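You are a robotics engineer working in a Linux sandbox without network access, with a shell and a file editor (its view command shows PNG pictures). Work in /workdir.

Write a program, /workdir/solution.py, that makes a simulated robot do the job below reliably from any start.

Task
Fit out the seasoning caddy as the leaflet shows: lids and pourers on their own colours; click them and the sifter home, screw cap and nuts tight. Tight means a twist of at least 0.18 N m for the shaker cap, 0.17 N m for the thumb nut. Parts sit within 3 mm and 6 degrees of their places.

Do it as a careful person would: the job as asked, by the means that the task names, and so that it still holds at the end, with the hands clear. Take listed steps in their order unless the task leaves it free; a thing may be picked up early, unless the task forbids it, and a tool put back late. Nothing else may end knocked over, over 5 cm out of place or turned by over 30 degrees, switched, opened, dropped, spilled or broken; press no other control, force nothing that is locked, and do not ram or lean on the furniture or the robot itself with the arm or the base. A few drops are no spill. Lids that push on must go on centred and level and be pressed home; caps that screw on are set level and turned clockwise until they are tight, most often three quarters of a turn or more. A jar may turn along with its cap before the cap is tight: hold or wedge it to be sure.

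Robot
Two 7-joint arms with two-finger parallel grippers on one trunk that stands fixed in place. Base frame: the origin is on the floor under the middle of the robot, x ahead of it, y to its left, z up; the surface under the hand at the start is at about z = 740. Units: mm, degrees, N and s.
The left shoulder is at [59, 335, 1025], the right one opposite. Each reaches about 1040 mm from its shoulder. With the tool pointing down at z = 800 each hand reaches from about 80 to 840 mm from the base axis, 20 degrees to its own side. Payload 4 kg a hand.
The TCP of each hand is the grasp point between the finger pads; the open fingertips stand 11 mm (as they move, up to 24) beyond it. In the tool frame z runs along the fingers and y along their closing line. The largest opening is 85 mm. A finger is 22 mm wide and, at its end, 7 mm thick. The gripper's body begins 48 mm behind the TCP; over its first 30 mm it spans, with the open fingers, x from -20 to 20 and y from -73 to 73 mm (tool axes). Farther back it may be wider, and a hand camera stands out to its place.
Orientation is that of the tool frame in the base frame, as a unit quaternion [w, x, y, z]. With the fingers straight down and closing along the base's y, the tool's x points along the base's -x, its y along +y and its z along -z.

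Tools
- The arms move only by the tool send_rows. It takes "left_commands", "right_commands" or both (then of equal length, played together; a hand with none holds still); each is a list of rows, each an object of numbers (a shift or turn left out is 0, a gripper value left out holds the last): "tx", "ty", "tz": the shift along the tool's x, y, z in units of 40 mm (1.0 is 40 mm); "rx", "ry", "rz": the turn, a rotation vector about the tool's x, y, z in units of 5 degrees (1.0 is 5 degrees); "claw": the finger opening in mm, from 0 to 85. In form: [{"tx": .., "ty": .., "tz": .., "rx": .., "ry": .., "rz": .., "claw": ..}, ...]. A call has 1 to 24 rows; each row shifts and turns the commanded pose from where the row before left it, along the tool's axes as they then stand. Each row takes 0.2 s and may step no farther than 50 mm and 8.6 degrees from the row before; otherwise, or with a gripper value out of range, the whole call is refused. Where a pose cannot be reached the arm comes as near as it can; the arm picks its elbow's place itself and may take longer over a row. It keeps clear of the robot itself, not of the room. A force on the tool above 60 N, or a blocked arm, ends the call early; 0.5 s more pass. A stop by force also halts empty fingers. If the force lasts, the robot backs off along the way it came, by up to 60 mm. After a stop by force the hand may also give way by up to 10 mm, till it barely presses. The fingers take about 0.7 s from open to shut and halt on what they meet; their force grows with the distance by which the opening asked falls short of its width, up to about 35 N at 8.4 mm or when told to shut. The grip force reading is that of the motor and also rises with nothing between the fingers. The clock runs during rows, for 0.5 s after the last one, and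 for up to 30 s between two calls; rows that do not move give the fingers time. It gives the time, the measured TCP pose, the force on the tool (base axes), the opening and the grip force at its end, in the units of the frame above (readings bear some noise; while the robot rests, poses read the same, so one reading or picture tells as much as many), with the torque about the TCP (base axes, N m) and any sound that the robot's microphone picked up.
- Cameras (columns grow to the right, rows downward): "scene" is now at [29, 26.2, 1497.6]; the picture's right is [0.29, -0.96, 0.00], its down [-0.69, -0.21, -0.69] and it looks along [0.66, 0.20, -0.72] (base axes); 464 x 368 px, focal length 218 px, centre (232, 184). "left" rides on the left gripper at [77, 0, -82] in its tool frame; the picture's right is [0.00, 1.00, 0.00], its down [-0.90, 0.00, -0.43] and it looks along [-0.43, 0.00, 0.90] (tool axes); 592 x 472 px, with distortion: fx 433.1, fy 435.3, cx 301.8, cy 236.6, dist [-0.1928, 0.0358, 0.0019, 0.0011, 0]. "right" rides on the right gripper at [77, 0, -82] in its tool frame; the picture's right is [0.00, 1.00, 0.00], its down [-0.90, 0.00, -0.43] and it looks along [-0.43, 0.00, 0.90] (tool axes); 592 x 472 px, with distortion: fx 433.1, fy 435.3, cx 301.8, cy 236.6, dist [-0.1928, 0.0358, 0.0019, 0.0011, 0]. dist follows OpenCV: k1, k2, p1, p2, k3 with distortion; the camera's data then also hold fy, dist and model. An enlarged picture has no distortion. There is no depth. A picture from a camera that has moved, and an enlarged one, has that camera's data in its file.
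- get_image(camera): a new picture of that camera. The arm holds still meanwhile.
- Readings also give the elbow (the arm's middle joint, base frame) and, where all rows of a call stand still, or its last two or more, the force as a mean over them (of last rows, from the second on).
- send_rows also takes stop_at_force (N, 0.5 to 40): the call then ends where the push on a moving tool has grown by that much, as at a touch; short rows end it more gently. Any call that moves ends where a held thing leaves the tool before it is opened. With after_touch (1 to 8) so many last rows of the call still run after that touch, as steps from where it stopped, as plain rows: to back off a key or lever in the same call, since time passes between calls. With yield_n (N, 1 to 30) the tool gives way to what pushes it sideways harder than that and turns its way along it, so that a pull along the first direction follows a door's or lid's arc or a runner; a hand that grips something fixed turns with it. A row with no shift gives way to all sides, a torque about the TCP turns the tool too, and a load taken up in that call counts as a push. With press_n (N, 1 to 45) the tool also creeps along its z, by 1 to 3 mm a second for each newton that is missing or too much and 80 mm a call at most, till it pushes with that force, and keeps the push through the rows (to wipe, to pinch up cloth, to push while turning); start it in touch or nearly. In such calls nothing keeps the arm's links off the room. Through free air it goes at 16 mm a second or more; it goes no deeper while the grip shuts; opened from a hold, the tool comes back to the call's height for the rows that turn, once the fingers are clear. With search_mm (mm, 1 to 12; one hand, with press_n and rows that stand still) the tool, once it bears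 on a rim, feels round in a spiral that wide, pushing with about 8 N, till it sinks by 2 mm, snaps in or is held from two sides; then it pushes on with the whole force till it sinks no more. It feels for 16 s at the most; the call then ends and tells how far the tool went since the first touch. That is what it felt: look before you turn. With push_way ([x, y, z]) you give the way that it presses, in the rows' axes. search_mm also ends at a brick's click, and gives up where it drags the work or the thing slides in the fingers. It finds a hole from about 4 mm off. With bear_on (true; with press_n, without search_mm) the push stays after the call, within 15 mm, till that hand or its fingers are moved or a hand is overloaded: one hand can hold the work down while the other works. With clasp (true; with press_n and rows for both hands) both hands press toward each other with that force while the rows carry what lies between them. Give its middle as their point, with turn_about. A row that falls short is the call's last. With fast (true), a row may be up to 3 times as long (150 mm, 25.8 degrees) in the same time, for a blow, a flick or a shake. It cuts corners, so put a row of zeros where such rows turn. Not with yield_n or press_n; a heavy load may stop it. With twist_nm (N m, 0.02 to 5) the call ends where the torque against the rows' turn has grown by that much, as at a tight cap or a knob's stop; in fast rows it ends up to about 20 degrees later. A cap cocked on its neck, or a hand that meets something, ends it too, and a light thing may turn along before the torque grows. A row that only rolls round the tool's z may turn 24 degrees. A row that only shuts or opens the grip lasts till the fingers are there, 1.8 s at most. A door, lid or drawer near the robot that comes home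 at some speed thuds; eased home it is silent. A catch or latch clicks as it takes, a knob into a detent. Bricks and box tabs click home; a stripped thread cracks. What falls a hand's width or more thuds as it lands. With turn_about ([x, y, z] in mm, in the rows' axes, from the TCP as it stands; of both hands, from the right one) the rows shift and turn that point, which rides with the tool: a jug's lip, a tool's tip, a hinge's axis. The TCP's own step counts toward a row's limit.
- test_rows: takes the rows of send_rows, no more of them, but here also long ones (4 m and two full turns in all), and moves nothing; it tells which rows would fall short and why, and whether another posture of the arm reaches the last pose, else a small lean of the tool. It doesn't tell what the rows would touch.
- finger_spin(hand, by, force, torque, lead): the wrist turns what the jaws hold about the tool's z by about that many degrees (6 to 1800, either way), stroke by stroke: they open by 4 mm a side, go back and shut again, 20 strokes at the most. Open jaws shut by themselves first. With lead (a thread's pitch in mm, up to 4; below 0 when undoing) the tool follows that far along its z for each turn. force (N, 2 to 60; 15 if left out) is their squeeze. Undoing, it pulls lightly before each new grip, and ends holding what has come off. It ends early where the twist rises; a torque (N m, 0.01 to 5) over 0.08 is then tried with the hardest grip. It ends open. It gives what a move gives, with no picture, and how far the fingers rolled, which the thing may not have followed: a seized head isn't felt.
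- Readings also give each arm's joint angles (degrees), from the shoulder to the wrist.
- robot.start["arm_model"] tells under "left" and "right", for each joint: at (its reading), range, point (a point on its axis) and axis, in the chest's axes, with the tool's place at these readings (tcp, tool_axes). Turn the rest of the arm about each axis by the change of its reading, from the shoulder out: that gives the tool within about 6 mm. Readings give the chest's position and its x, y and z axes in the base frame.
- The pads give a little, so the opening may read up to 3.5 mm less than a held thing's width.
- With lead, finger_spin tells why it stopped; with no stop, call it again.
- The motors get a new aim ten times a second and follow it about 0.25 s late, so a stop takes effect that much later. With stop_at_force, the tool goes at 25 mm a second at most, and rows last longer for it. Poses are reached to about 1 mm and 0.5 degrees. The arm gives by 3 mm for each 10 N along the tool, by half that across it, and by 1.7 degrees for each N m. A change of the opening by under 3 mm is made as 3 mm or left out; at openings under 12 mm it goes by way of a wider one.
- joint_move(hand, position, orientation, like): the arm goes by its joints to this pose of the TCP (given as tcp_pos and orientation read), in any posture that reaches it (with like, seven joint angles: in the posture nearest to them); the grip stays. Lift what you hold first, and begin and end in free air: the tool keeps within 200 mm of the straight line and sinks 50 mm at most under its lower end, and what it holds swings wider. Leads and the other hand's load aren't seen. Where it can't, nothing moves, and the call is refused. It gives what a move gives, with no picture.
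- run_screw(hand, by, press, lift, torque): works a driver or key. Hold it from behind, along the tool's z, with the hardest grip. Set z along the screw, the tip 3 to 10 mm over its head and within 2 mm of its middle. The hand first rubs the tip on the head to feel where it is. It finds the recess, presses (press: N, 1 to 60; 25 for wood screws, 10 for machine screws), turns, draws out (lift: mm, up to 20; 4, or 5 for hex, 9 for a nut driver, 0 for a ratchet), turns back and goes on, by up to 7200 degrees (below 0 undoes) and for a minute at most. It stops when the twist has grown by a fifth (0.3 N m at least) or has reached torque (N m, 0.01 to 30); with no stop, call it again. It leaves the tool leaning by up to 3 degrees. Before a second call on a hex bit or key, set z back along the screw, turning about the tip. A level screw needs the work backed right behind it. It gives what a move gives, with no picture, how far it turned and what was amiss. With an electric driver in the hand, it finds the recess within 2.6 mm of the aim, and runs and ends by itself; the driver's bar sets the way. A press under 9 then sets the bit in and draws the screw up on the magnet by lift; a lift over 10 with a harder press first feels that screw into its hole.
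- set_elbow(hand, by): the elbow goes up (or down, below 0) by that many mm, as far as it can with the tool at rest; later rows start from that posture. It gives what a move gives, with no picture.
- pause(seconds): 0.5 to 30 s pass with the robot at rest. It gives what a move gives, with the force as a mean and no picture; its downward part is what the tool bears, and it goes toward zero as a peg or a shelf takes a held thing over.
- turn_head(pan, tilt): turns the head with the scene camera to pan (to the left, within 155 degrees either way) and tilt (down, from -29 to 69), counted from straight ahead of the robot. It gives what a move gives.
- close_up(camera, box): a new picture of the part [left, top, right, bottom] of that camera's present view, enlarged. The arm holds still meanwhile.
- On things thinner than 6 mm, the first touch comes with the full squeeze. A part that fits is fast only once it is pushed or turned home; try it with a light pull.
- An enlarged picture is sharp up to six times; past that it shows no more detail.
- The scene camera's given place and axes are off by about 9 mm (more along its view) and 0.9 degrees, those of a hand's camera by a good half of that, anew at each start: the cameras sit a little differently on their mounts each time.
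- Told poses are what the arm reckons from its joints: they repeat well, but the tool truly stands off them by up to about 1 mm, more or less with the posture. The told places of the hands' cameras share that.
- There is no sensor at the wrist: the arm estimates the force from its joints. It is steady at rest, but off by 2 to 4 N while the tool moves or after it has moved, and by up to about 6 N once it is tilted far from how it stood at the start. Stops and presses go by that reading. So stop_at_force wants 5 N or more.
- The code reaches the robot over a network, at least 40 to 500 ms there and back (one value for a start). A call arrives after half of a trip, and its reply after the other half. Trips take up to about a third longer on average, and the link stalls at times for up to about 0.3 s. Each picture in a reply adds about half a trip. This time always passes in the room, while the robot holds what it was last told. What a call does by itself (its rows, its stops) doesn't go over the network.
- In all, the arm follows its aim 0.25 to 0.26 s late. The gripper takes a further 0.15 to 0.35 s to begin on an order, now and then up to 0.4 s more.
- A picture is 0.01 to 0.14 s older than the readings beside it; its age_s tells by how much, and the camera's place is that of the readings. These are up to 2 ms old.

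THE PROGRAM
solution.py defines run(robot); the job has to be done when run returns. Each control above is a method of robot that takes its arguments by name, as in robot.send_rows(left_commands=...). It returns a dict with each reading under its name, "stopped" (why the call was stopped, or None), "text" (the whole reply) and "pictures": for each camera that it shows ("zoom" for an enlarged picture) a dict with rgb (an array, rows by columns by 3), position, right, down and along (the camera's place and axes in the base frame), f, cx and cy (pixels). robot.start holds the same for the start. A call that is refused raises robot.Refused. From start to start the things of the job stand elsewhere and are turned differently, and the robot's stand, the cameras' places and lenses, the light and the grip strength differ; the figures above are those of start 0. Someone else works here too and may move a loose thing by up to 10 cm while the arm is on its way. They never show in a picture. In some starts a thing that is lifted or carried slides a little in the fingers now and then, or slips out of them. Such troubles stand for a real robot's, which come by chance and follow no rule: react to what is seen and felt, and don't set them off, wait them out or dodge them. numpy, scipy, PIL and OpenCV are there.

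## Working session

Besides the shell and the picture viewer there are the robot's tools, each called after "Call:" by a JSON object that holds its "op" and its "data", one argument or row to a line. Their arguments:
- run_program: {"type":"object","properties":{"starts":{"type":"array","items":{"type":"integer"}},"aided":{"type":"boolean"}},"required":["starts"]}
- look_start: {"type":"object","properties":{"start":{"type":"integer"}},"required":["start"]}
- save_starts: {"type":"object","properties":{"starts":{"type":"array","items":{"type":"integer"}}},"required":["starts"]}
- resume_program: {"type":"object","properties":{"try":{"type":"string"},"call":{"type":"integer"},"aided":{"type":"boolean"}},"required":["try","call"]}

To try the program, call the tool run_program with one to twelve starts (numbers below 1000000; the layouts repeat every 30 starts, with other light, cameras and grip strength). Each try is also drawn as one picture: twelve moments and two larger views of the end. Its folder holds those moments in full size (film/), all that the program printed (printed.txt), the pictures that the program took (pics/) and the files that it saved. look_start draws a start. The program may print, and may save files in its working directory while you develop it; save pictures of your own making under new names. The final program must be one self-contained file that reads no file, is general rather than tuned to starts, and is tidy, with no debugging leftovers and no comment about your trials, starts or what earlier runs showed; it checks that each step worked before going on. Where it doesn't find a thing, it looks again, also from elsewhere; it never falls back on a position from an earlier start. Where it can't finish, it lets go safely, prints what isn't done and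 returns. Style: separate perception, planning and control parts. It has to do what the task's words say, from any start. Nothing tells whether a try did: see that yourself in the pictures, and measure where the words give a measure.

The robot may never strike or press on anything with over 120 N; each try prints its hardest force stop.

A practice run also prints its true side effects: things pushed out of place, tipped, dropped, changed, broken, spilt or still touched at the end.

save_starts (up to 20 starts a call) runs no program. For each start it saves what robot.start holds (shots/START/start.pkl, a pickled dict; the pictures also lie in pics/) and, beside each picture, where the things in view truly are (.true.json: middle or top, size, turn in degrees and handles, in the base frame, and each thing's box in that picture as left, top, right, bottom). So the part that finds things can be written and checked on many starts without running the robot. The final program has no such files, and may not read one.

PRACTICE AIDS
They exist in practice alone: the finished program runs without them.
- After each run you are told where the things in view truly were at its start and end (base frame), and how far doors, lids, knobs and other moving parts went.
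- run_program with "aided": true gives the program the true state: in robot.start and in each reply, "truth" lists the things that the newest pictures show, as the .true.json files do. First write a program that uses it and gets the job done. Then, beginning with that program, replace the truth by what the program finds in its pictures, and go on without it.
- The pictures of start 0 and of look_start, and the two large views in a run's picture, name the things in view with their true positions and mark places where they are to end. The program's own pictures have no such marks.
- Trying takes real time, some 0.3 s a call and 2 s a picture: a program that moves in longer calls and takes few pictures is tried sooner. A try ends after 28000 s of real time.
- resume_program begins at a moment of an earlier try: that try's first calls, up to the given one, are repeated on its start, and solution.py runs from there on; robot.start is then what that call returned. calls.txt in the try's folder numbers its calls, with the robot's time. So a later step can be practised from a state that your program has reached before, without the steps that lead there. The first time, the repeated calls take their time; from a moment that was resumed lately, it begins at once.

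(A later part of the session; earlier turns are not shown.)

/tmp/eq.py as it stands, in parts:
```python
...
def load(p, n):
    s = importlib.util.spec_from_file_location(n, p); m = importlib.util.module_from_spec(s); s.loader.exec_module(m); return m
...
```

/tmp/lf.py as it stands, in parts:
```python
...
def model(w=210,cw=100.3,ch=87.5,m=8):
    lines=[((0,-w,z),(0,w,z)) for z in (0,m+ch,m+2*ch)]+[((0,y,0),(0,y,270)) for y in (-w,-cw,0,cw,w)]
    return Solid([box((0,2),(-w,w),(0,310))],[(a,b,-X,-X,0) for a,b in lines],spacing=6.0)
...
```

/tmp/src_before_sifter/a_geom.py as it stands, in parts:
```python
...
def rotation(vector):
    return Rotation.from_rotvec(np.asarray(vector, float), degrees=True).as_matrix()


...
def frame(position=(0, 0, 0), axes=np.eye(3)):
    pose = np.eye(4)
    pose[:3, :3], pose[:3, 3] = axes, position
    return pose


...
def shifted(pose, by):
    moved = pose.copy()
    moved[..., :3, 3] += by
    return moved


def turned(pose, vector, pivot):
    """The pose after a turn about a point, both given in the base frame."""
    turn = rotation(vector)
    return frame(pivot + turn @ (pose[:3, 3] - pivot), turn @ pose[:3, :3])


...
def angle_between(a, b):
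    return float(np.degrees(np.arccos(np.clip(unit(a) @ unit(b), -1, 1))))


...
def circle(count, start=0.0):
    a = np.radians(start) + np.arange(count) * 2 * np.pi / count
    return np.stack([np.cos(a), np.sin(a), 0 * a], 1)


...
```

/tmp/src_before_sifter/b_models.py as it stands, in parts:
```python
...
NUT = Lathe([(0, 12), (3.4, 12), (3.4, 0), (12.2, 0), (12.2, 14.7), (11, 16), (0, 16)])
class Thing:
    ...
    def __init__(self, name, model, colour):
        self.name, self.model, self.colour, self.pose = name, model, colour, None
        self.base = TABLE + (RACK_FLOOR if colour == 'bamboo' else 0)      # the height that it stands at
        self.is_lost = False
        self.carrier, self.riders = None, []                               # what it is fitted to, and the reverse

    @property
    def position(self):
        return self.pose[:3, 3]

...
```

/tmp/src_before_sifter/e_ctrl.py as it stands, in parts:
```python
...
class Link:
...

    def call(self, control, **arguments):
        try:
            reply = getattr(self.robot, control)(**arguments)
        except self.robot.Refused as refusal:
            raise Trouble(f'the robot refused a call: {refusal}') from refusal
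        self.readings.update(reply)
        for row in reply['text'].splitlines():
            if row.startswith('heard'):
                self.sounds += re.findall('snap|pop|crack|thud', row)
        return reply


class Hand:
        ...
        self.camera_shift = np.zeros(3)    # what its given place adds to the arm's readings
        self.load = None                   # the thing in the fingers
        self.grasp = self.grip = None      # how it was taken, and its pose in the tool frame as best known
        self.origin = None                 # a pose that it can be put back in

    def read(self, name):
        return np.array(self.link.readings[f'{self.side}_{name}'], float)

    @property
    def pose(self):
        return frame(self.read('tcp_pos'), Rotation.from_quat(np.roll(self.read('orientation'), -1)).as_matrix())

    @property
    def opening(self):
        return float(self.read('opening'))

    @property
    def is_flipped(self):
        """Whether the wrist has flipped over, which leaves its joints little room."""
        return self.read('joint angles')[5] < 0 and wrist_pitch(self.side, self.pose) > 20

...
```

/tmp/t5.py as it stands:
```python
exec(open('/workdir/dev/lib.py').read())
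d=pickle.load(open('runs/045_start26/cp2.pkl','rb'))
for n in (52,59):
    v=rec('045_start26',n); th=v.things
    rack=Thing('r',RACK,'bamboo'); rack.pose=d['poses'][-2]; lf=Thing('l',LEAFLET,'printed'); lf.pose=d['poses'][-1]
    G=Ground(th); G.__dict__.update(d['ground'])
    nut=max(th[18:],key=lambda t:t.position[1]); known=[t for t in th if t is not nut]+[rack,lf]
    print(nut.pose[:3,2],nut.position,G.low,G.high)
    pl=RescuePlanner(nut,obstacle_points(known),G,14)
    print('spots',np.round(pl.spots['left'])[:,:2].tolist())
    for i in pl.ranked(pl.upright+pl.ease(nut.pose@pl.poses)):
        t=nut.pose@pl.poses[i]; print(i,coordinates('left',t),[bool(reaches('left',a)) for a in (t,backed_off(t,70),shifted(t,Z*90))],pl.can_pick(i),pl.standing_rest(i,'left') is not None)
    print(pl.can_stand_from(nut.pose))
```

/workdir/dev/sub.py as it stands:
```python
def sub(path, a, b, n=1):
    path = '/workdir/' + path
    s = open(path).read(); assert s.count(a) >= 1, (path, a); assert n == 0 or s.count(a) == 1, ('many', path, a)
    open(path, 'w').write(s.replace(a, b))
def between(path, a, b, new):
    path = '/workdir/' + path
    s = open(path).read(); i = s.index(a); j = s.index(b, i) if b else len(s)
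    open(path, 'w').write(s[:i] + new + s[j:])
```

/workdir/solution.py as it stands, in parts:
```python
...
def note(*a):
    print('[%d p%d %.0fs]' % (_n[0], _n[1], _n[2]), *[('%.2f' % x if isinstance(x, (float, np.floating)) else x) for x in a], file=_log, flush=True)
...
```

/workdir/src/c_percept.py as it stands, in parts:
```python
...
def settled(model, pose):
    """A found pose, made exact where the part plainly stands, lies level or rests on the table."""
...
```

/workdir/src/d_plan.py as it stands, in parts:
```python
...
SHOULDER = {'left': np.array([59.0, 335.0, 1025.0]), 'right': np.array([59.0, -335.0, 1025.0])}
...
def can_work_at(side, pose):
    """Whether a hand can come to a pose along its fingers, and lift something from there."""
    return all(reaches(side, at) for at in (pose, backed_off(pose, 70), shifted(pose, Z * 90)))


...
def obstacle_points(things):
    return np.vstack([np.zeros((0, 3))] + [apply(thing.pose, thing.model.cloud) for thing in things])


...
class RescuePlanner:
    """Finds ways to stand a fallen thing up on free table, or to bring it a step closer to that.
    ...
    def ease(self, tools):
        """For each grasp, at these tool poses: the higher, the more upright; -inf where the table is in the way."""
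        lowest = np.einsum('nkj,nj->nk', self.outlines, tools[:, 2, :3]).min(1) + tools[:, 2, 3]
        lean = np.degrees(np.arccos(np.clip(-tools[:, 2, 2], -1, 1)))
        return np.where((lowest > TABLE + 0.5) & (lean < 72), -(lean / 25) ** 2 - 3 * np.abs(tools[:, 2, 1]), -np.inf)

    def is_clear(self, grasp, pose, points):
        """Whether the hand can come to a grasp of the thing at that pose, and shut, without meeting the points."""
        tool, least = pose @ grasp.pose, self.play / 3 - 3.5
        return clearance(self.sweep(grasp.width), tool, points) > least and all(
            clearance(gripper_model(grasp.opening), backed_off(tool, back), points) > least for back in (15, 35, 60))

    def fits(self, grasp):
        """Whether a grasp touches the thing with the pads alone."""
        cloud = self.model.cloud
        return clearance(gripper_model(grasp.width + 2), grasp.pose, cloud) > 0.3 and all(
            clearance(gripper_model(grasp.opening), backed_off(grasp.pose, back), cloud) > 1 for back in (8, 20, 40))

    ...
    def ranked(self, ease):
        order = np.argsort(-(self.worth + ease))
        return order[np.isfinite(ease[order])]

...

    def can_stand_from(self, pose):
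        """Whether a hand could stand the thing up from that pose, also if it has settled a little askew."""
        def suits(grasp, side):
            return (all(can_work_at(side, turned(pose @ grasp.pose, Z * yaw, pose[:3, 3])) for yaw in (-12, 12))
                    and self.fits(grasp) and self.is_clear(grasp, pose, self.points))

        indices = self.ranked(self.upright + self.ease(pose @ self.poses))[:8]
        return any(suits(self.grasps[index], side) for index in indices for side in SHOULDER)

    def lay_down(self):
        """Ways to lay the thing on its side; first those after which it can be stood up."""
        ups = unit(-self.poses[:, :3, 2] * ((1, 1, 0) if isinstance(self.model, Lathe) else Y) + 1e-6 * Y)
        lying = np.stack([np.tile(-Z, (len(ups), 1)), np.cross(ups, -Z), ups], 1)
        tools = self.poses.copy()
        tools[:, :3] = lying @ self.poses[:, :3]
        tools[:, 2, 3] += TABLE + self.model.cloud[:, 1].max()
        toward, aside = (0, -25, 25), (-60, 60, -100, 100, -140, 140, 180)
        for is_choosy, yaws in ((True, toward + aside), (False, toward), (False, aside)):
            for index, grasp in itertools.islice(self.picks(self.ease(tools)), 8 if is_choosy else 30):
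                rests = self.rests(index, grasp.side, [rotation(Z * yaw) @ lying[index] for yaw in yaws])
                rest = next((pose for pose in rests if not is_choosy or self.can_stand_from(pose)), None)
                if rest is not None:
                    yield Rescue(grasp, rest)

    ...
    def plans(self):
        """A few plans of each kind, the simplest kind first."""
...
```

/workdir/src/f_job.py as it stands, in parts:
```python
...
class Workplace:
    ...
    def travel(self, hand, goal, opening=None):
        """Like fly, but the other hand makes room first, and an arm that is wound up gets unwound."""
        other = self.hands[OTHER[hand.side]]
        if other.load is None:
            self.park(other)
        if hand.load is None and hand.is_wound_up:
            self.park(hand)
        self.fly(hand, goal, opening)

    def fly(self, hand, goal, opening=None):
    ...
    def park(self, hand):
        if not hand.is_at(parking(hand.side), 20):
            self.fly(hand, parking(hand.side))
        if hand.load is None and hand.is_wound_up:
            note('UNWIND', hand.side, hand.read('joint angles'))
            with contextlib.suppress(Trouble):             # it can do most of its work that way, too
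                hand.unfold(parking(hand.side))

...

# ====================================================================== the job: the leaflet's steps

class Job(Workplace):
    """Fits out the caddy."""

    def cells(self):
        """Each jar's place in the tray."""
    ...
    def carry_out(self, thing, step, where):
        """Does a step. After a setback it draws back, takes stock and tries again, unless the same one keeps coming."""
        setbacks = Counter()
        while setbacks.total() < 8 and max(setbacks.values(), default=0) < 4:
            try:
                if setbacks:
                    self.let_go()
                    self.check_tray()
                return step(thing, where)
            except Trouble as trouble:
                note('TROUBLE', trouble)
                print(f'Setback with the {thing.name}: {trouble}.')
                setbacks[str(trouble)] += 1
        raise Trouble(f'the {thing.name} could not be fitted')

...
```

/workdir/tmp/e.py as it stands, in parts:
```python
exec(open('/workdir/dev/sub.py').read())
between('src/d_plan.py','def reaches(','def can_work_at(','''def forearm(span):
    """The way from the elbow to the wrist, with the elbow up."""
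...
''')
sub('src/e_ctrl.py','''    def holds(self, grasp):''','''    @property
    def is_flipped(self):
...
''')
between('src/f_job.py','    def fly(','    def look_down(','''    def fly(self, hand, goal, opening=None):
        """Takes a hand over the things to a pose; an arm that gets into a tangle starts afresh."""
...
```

```bash
cd /workdir && cat > /tmp/p6.py <<'EOF'
exec(open('/workdir/dev/sub.py').read())
between('src/d_plan.py', "    def can_stand_from(self, pose):", "    def lay_down(self):",
'''    def can_stand_from(self, pose):
        """Whether a hand could stand the thing up from that pose, also if it has settled a little askew."""
        settlings = [shifted(turned(pose, Z * yaw, pose[:3, 3]), way * 8) for yaw in (-12, 0, 12) for way in circle(4)]

        def suits(grasp, side):
            return (all(can_work_at(side, at @ grasp.pose) for at in settlings)
                    and self.fits(grasp) and self.is_clear(grasp, pose, self.points))

        indices = self.ranked(self.upright + self.ease(pose @ self.poses))[:8]
        return any(suits(self.grasps[index], side) for index in indices for side in SHOULDER)

    def is_new(self, pose):
        """Whether the thing hasn't lain like that before, which would lead round in a circle."""
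        return all(np.linalg.norm((pose - old)[:3, 3]) > 35 or angle_between(pose[:3, 2], old[:3, 2]) > 18
                   for old in self.thing.rescued_from)

''')
sub('src/d_plan.py', """                rest = next((pose for pose in rests if not is_choosy or self.can_stand_from(pose)), None)
""", """                rest = next((at for at in rests if self.is_new(at) and (not is_choosy or self.can_stand_from(at))), None)
""")
sub('src/d_plan.py', """                rest = next((at for at in rests if self.is_new(at) and (not is_choosy or self.can_stand_from(at))), None)
""", """                rests = filter(self.is_new, rests)
                rest = next(filter(self.can_stand_from, rests) if is_choosy else rests, None)
""")
sub('src/b_models.py', """        self.is_lost = False
""", """        self.is_lost = False
        self.rescued_from = []                                             # the poses it has been found fallen in
""")
sub('src/f_job.py', """            self.park(hand)
        for play in (14, 7):""", """            self.park(hand)
        thing.rescued_from.append(thing.pose)
        for play in (14, 7):""")
EOF
python3 /tmp/p6.py; cat >> /tmp/t5.py <<'EOF'
print('---- chains')
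rng=np.random.default_rng(1)
def chain(thing,known,G,pose):
    thing.pose=pose; thing.rescued_from=[]; out=[]; t=time.time()
    for k in range(5):
        if thing.is_upright: break
        thing.rescued_from.append(thing.pose)
        p=next(RescuePlanner(thing,obstacle_points(known),G,14).plans(),None)
        if p is None: out.append('none'); break
        out.append(('H' if p.taker else 'S' if p.rest[2,2]>.99 else 'L')+str(p.rest[:2,3].round()))
        thing.pose=settled(thing.model,shifted(turned(p.rest,Z*rng.uniform(-8,8),p.rest[:3,3]),rng.uniform(-3,3,3)*(1,1,0)))
    return out,round(time.time()-t)
print(chain(nut,known,G,nut.pose))
for k in range(5):
    tilt=(90,180)[k%2]; pose=settled(NUT,frame((rng.uniform(480,580),rng.uniform(420,680),740+(12.2 if tilt==90 else 16)),rotation(Z*rng.uniform(0,360))@rotation(Y*tilt)))
    print(pose[:3,3],pose[:3,2],chain(nut,known,G,pose))
full=scene=None
for idx in (12,5,8,11):
    t=th[idx]; kn=[o for o in th if o is not t and (o.position[1]>100 or o.position[0]>740)]+[rack,lf]
    pose=settled(t.model,frame((rng.uniform(520,600),rng.uniform(-120,-40),740+t.model.height),rotation(X*180)))
    print(t.colour,idx,chain(t,kn,G,pose))
EOF
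python3 /tmp/t5.py | sed -n '/chains/,$p'; for a in 757 788; do sed -n "$a,$((a+9))p" runs/044_start25/calls.txt | awk '{if(p)printf "%.1f ",$2-p; p=$2}'; echo; done; for r in 044_start24 044_start28 044_start29; do a=$(grep -n get_image runs/$r/calls.txt | tail -7 | head -1 | cut -d: -f1); grep -n get_image runs/$r/calls.txt | tail -8 | cut -d: -f1 | tr '\n' ' '; sed -n "$a,$((a+11))p" runs/$r/calls.txt | awk '{if(p)printf "%.1f%s ",$2-p,substr($4,1,1); p=$2}'; echo; done
```

```text
---- chains
(['L[543. 719.]', 'S[520. 568.]'], 0)
[534.96 427.17 752.2 ] [ 0.02 -1.   -0.  ] (['L[527. 453.]', 'S[520. -47.]'], 0)
[506.16 615.01 756.  ] [-0. -0. -1.] (['L[524. 680.]', 'L[569. 755.]', 'S[520. 538.]'], 2)
[541.3 658.5 752.2] [ 0.97  0.25 -0.  ] (['L[539. 740.]', 'S[520. 508.]'], 0)
[530.86 552.91 756.  ] [-0.  0. -1.] (['L[538. 620.]', 'L[542. 624.]', 'S[520. 553.]'], 2)
[507.4  421.84 752.2 ] [-0.61 -0.79  0.  ] (['L[572. 753.]', 'S[520. 538.]'], 0)
blue 12 (['L[ 551. -220.]', 'S[520. -17.]'], 0)
black 5 (['L[ 580. -139.]', 'S[ 535. -197.]'], 0)
black 8 (['L[ 532. -177.]', 'S[ 535. -182.]'], 0)
red 11 (['L[ 544. -129.]', 'S[ 550. -122.]'], 0)
1.0 2.1 1.1 1.7 2.2 1.5 5.6 1.3 1.6 
1.1 1.9 1.1 1.6 2.1 1.6 5.5 1.5 1.7 
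700 705 715 728 740 752 774 795 0.9s 1.7s 1.0s 1.6s 1.5s 1.4s 0.9s 0.9s 4.1s 0.1g 3.1s 
726 737 750 762 774 796 816 837 3.4s 2.1s 3.8s 3.6s 4.3s 4.0s 4.0s 4.3s 4.2s 4.3s 3.6s 
736 741 752 765 777 789 811 832 0.9s 1.8s 1.0s 1.6s 1.2s 1.4s 1.0s 0.8s 1.8s 0.8s 0.1g 
```

```bash
cd /workdir && for d in runs/039_start* runs/040_start* runs/042_start*; do echo "$d $(stat -c %y $d/v/001.png | cut -c12-19) $(stat -c %y $d/log.txt | cut -c12-19) $(tail -1 $d/log.txt | cut -c1-60)"; done; cat > /tmp/p7.py <<'EOF'
exec(open('/workdir/dev/sub.py').read())
sub('src/f_job.py', """        setbacks = Counter()
        while setbacks.total() < 8 and max(setbacks.values(), default=0) < 4:
""", """        setbacks, deadline = Counter(), self.link.time + PATIENCE
        while setbacks.total() < 8 and max(setbacks.values(), default=0) < 4 and self.link.time < deadline:
""")
sub('src/f_job.py', """the leaflet's steps

class Job""", """the leaflet's steps

PATIENCE = 1200                            # seconds after which a step isn't tried again


class Job""")
sub('src/e_ctrl.py', """    def call(self, control, **arguments):""", """    @property
    def time(self):
        return float(self.readings['t'])

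    def call(self, control, **arguments):""")
EOF
python3 /tmp/p7.py; python3 -c "
import pickle,glob
d=pickle.load(open(sorted(glob.glob('/workdir/shots/*/start.pkl'))[0],'rb')); print(repr(d['t']))"; python3 dev/build.py final && python3 dev/lint.py; awk 'length>120' solution.py; grep -c "note(\|checkpoint\|truth" solution.py; cp solution.py /tmp/final_v4.py; diff /tmp/final_v2.py solution.py; ls runs | sed 's/.*start//' | sort -nu | tr '\n' ' '
```

```text
runs/039_start30 22:03:57 23:00:20 [1143 p180 2190s] END real 3399
runs/039_start31 22:04:35 22:58:23 [1232 p199 2069s] END real 3243
runs/039_start32 22:04:31 22:46:12 [867 p126 1663s] END real 2517
runs/039_start33 22:05:13 22:46:56 [911 p125 1667s] END real 2519
runs/039_start34 22:03:57 23:10:53 [1615 p301 2696s] END real 4032
runs/039_start35 22:04:35 00:58:31 [3788 p1128 7508s] END real 10453
runs/039_start36 22:04:33 23:32:13 [2216 p488 3702s] END real 5278
runs/039_start37 22:03:57 00:10:38 [3305 p816 5375s] END real 7617
runs/039_start38 22:03:55 22:36:57 [1035 p139 1584s] END real 1996
runs/039_start39 22:05:13 23:14:23 [1566 p299 2757s] END real 4167
runs/040_start40 01:11:25 01:39:35 [638 p120 1200s] END real 1704
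runs/040_start41 01:11:28 01:39:49 [583 p110 1256s] END real 1715
runs/040_start42 01:11:26 01:43:49 [797 p154 1398s] END real 1956
runs/040_start43 01:12:00 01:46:41 [900 p175 1567s] END real 2095
runs/040_start44 01:11:58 02:16:44 [1748 p404 2876s] END real 3900
runs/040_start45 01:11:59 01:42:09 [693 p132 1391s] END real 1825
runs/040_start46 01:11:26 01:39:45 [741 p132 1201s] END real 1712
runs/042_start48 03:59:01 04:41:49 [850 p123 1574s] END real 2581
runs/042_start49 03:58:36 04:40:40 [841 p114 1532s] END real 2534
runs/042_start64 03:58:37 04:50:05 [945 p140 2073s] END real 3098
runs/042_start66 03:58:37 04:41:07 [865 p123 1564s] END real 2559
runs/042_start67 03:59:01 04:39:05 [831 p114 1515s] END real 2417
runs/042_start75 03:58:37 04:46:05 [917 p270 2010s] END real 2858
0.0
UNUSED run
UNUSED GLOBAL run
['open']
0
369a370
>         self.rescued_from = []                                             # the poses it has been found fallen in
921c922
<         """Rough poses, with those that have the same outline."""
---
>         """Rough poses, with those that have the same outline; a round part may also stand on either end."""
928c929,934
<         return rough + [self.climb(self.nudged(pose, (0, 0, 0, 180, 0, 0))) for pose in rough]
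---
>         poses = rough + [self.climb(self.nudged(pose, (0, 0, 0, 180, 0, 0))) for pose in rough]
>         if isinstance(self.model, Lathe):
>             middle = (rough[0] @ self.centre)[:3, 3]
>             middle[2] = max(middle[2], TABLE + self.model.height / 2)
>             poses += [frame(middle, rotation(X * roll)) @ inverse(self.centre) for roll in (0, 180)]
>         return poses
1402,1403c1408,1409
<     def rest(self, index, side, attitudes):
<         """A pose on a free spot, in the first of the attitudes that suits, that a hand can leave the thing in."""
---
>     def rests(self, index, side, attitudes):
>         """The poses on free spots, in one attitude after the other, that a hand can leave the thing in."""
1410,1411c1416
<                 return pose
<         return None
---
>                 yield pose
1417c1422
<         return self.rest(index, side, [rotation(Z * yaw) for yaw in yaws])
---
>         return next(self.rests(index, side, [rotation(Z * yaw) for yaw in yaws]), None)
1424a1430,1445
>     def can_stand_from(self, pose):
>         """Whether a hand could stand the thing up from that pose, also if it has settled a little askew."""
>         settlings = [shifted(turned(pose, Z * yaw, pose[:3, 3]), way * 8) for yaw in (-12, 0, 12) for way in circle(4)]
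> 
>         def suits(grasp, side):
>             return (all(can_work_at(side, at @ grasp.pose) for at in settlings)
>                     and self.fits(grasp) and self.is_clear(grasp, pose, self.points))
> 
>         indices = self.ranked(self.upright + self.ease(pose @ self.poses))[:8]
>         return any(suits(self.grasps[index], side) for index in indices for side in SHOULDER)
> 
>     def is_new(self, pose):
>         """Whether the thing hasn't lain like that before, which would lead round in a circle."""
>         return all(np.linalg.norm((pose - old)[:3, 3]) > 35 or angle_between(pose[:3, 2], old[:3, 2]) > 18
>                    for old in self.thing.rescued_from)
> 
1426c1447
<         """Ways to lay the thing on its side, with its top toward the shoulder as far as that can be."""
---
>         """Ways to lay the thing on its side; first those after which it can be stood up."""
1432,1434c1453,1458
<         for yaws in ((0, -25, 25), (-60, 60, -100, 100, -140, 140, 180)):
<             for index, grasp in itertools.islice(self.picks(self.ease(tools)), 30):
<                 rest = self.rest(index, grasp.side, [rotation(Z * yaw) @ lying[index] for yaw in yaws])
---
>         toward, aside = (0, -25, 25), (-60, 60, -100, 100, -140, 140, 180)
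>         for is_choosy, yaws in ((True, toward + aside), (False, toward), (False, aside)):
>             for index, grasp in itertools.islice(self.picks(self.ease(tools)), 8 if is_choosy else 30):
>                 rests = self.rests(index, grasp.side, [rotation(Z * yaw) @ lying[index] for yaw in yaws])
>                 rests = filter(self.is_new, rests)
>                 rest = next(filter(self.can_stand_from, rests) if is_choosy else rests, None)
1502a1527,1530
>     @property
>     def time(self):
>         return float(self.readings['t'])
> 
1986a2015
>         thing.rescued_from.append(thing.pose)
2063a2093,2095
> PATIENCE = 1200                            # seconds after which a step isn't tried again
> 
> 
2087,2088c2119,2120
<         setbacks = Counter()
<         while setbacks.total() < 8 and max(setbacks.values(), default=0) < 4:
---
>         setbacks, deadline = Counter(), self.link.time + PATIENCE
>         while setbacks.total() < 8 and max(setbacks.values(), default=0) < 4 and self.link.time < deadline:
2343a2376,2391
>     def lower_nut(self, hand, goal):
>         """Lowers the held nut; on the stud's tip it is rubbed round in a spiral till it sinks. Returns its pose."""
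>         with contextlib.suppress(Trouble):
>             self.lower(hand, goal, 3)
>             return goal
>         for share in np.linspace(0, 1, 31):
>             hand.check_load()
>             trial = shifted(goal, Z * 5 + 3.8 * np.sqrt(share) * circle(1, 1080 * share)[0])
>             hand.glide(hand.pressing(trial @ inverse(hand.grip), 3.5), 1.2, touching=True)
>             miss = (hand.pose @ hand.grip - goal)[:3, 3]
>             if miss[2] < 3:
>                 goal = shifted(goal, miss * (1, 1, 0))
>                 hand.move(hand.pressing(goal @ inverse(hand.grip), 1), 1.5, touching=True, stop_at_force=10)
>                 return goal
>         raise Trouble('it did not go onto its stud')
> 
2351,2353c2399
<             goal = self.bring(hand, goal, self.tray, 12)
<             self.lower(hand, goal, 3)
<             self.release(hand, goal)
---
>             self.release(hand, self.lower_nut(hand, self.bring(hand, goal, self.tray, 12)))
0 1 2 3 4 5 6 7 8 9 10 11 12 13 14 15 16 20 21 22 23 24 25 26 27 28 29 30 31 32 33 34 35 36 37 38 39 40 41 42 43 44 45 46 47 48 49 64 66 67 75 
```

```bash
cd /workdir && cmp solution.py /tmp/final_v4.py && echo same && wc -l solution.py && python3 -c "import ast;ast.parse(open('solution.py').read());print('ok')" && python3 dev/lint.py; ls runs 2>/dev/null | tail -3; ls
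```

```text
same
2438 solution.py
ok
UNUSED run
UNUSED GLOBAL run
['open']
045_start27
045_start28
045_start29
dev
old
pics
runs
shots
solution.py
src
src_bak_0235
start0
tmp
```

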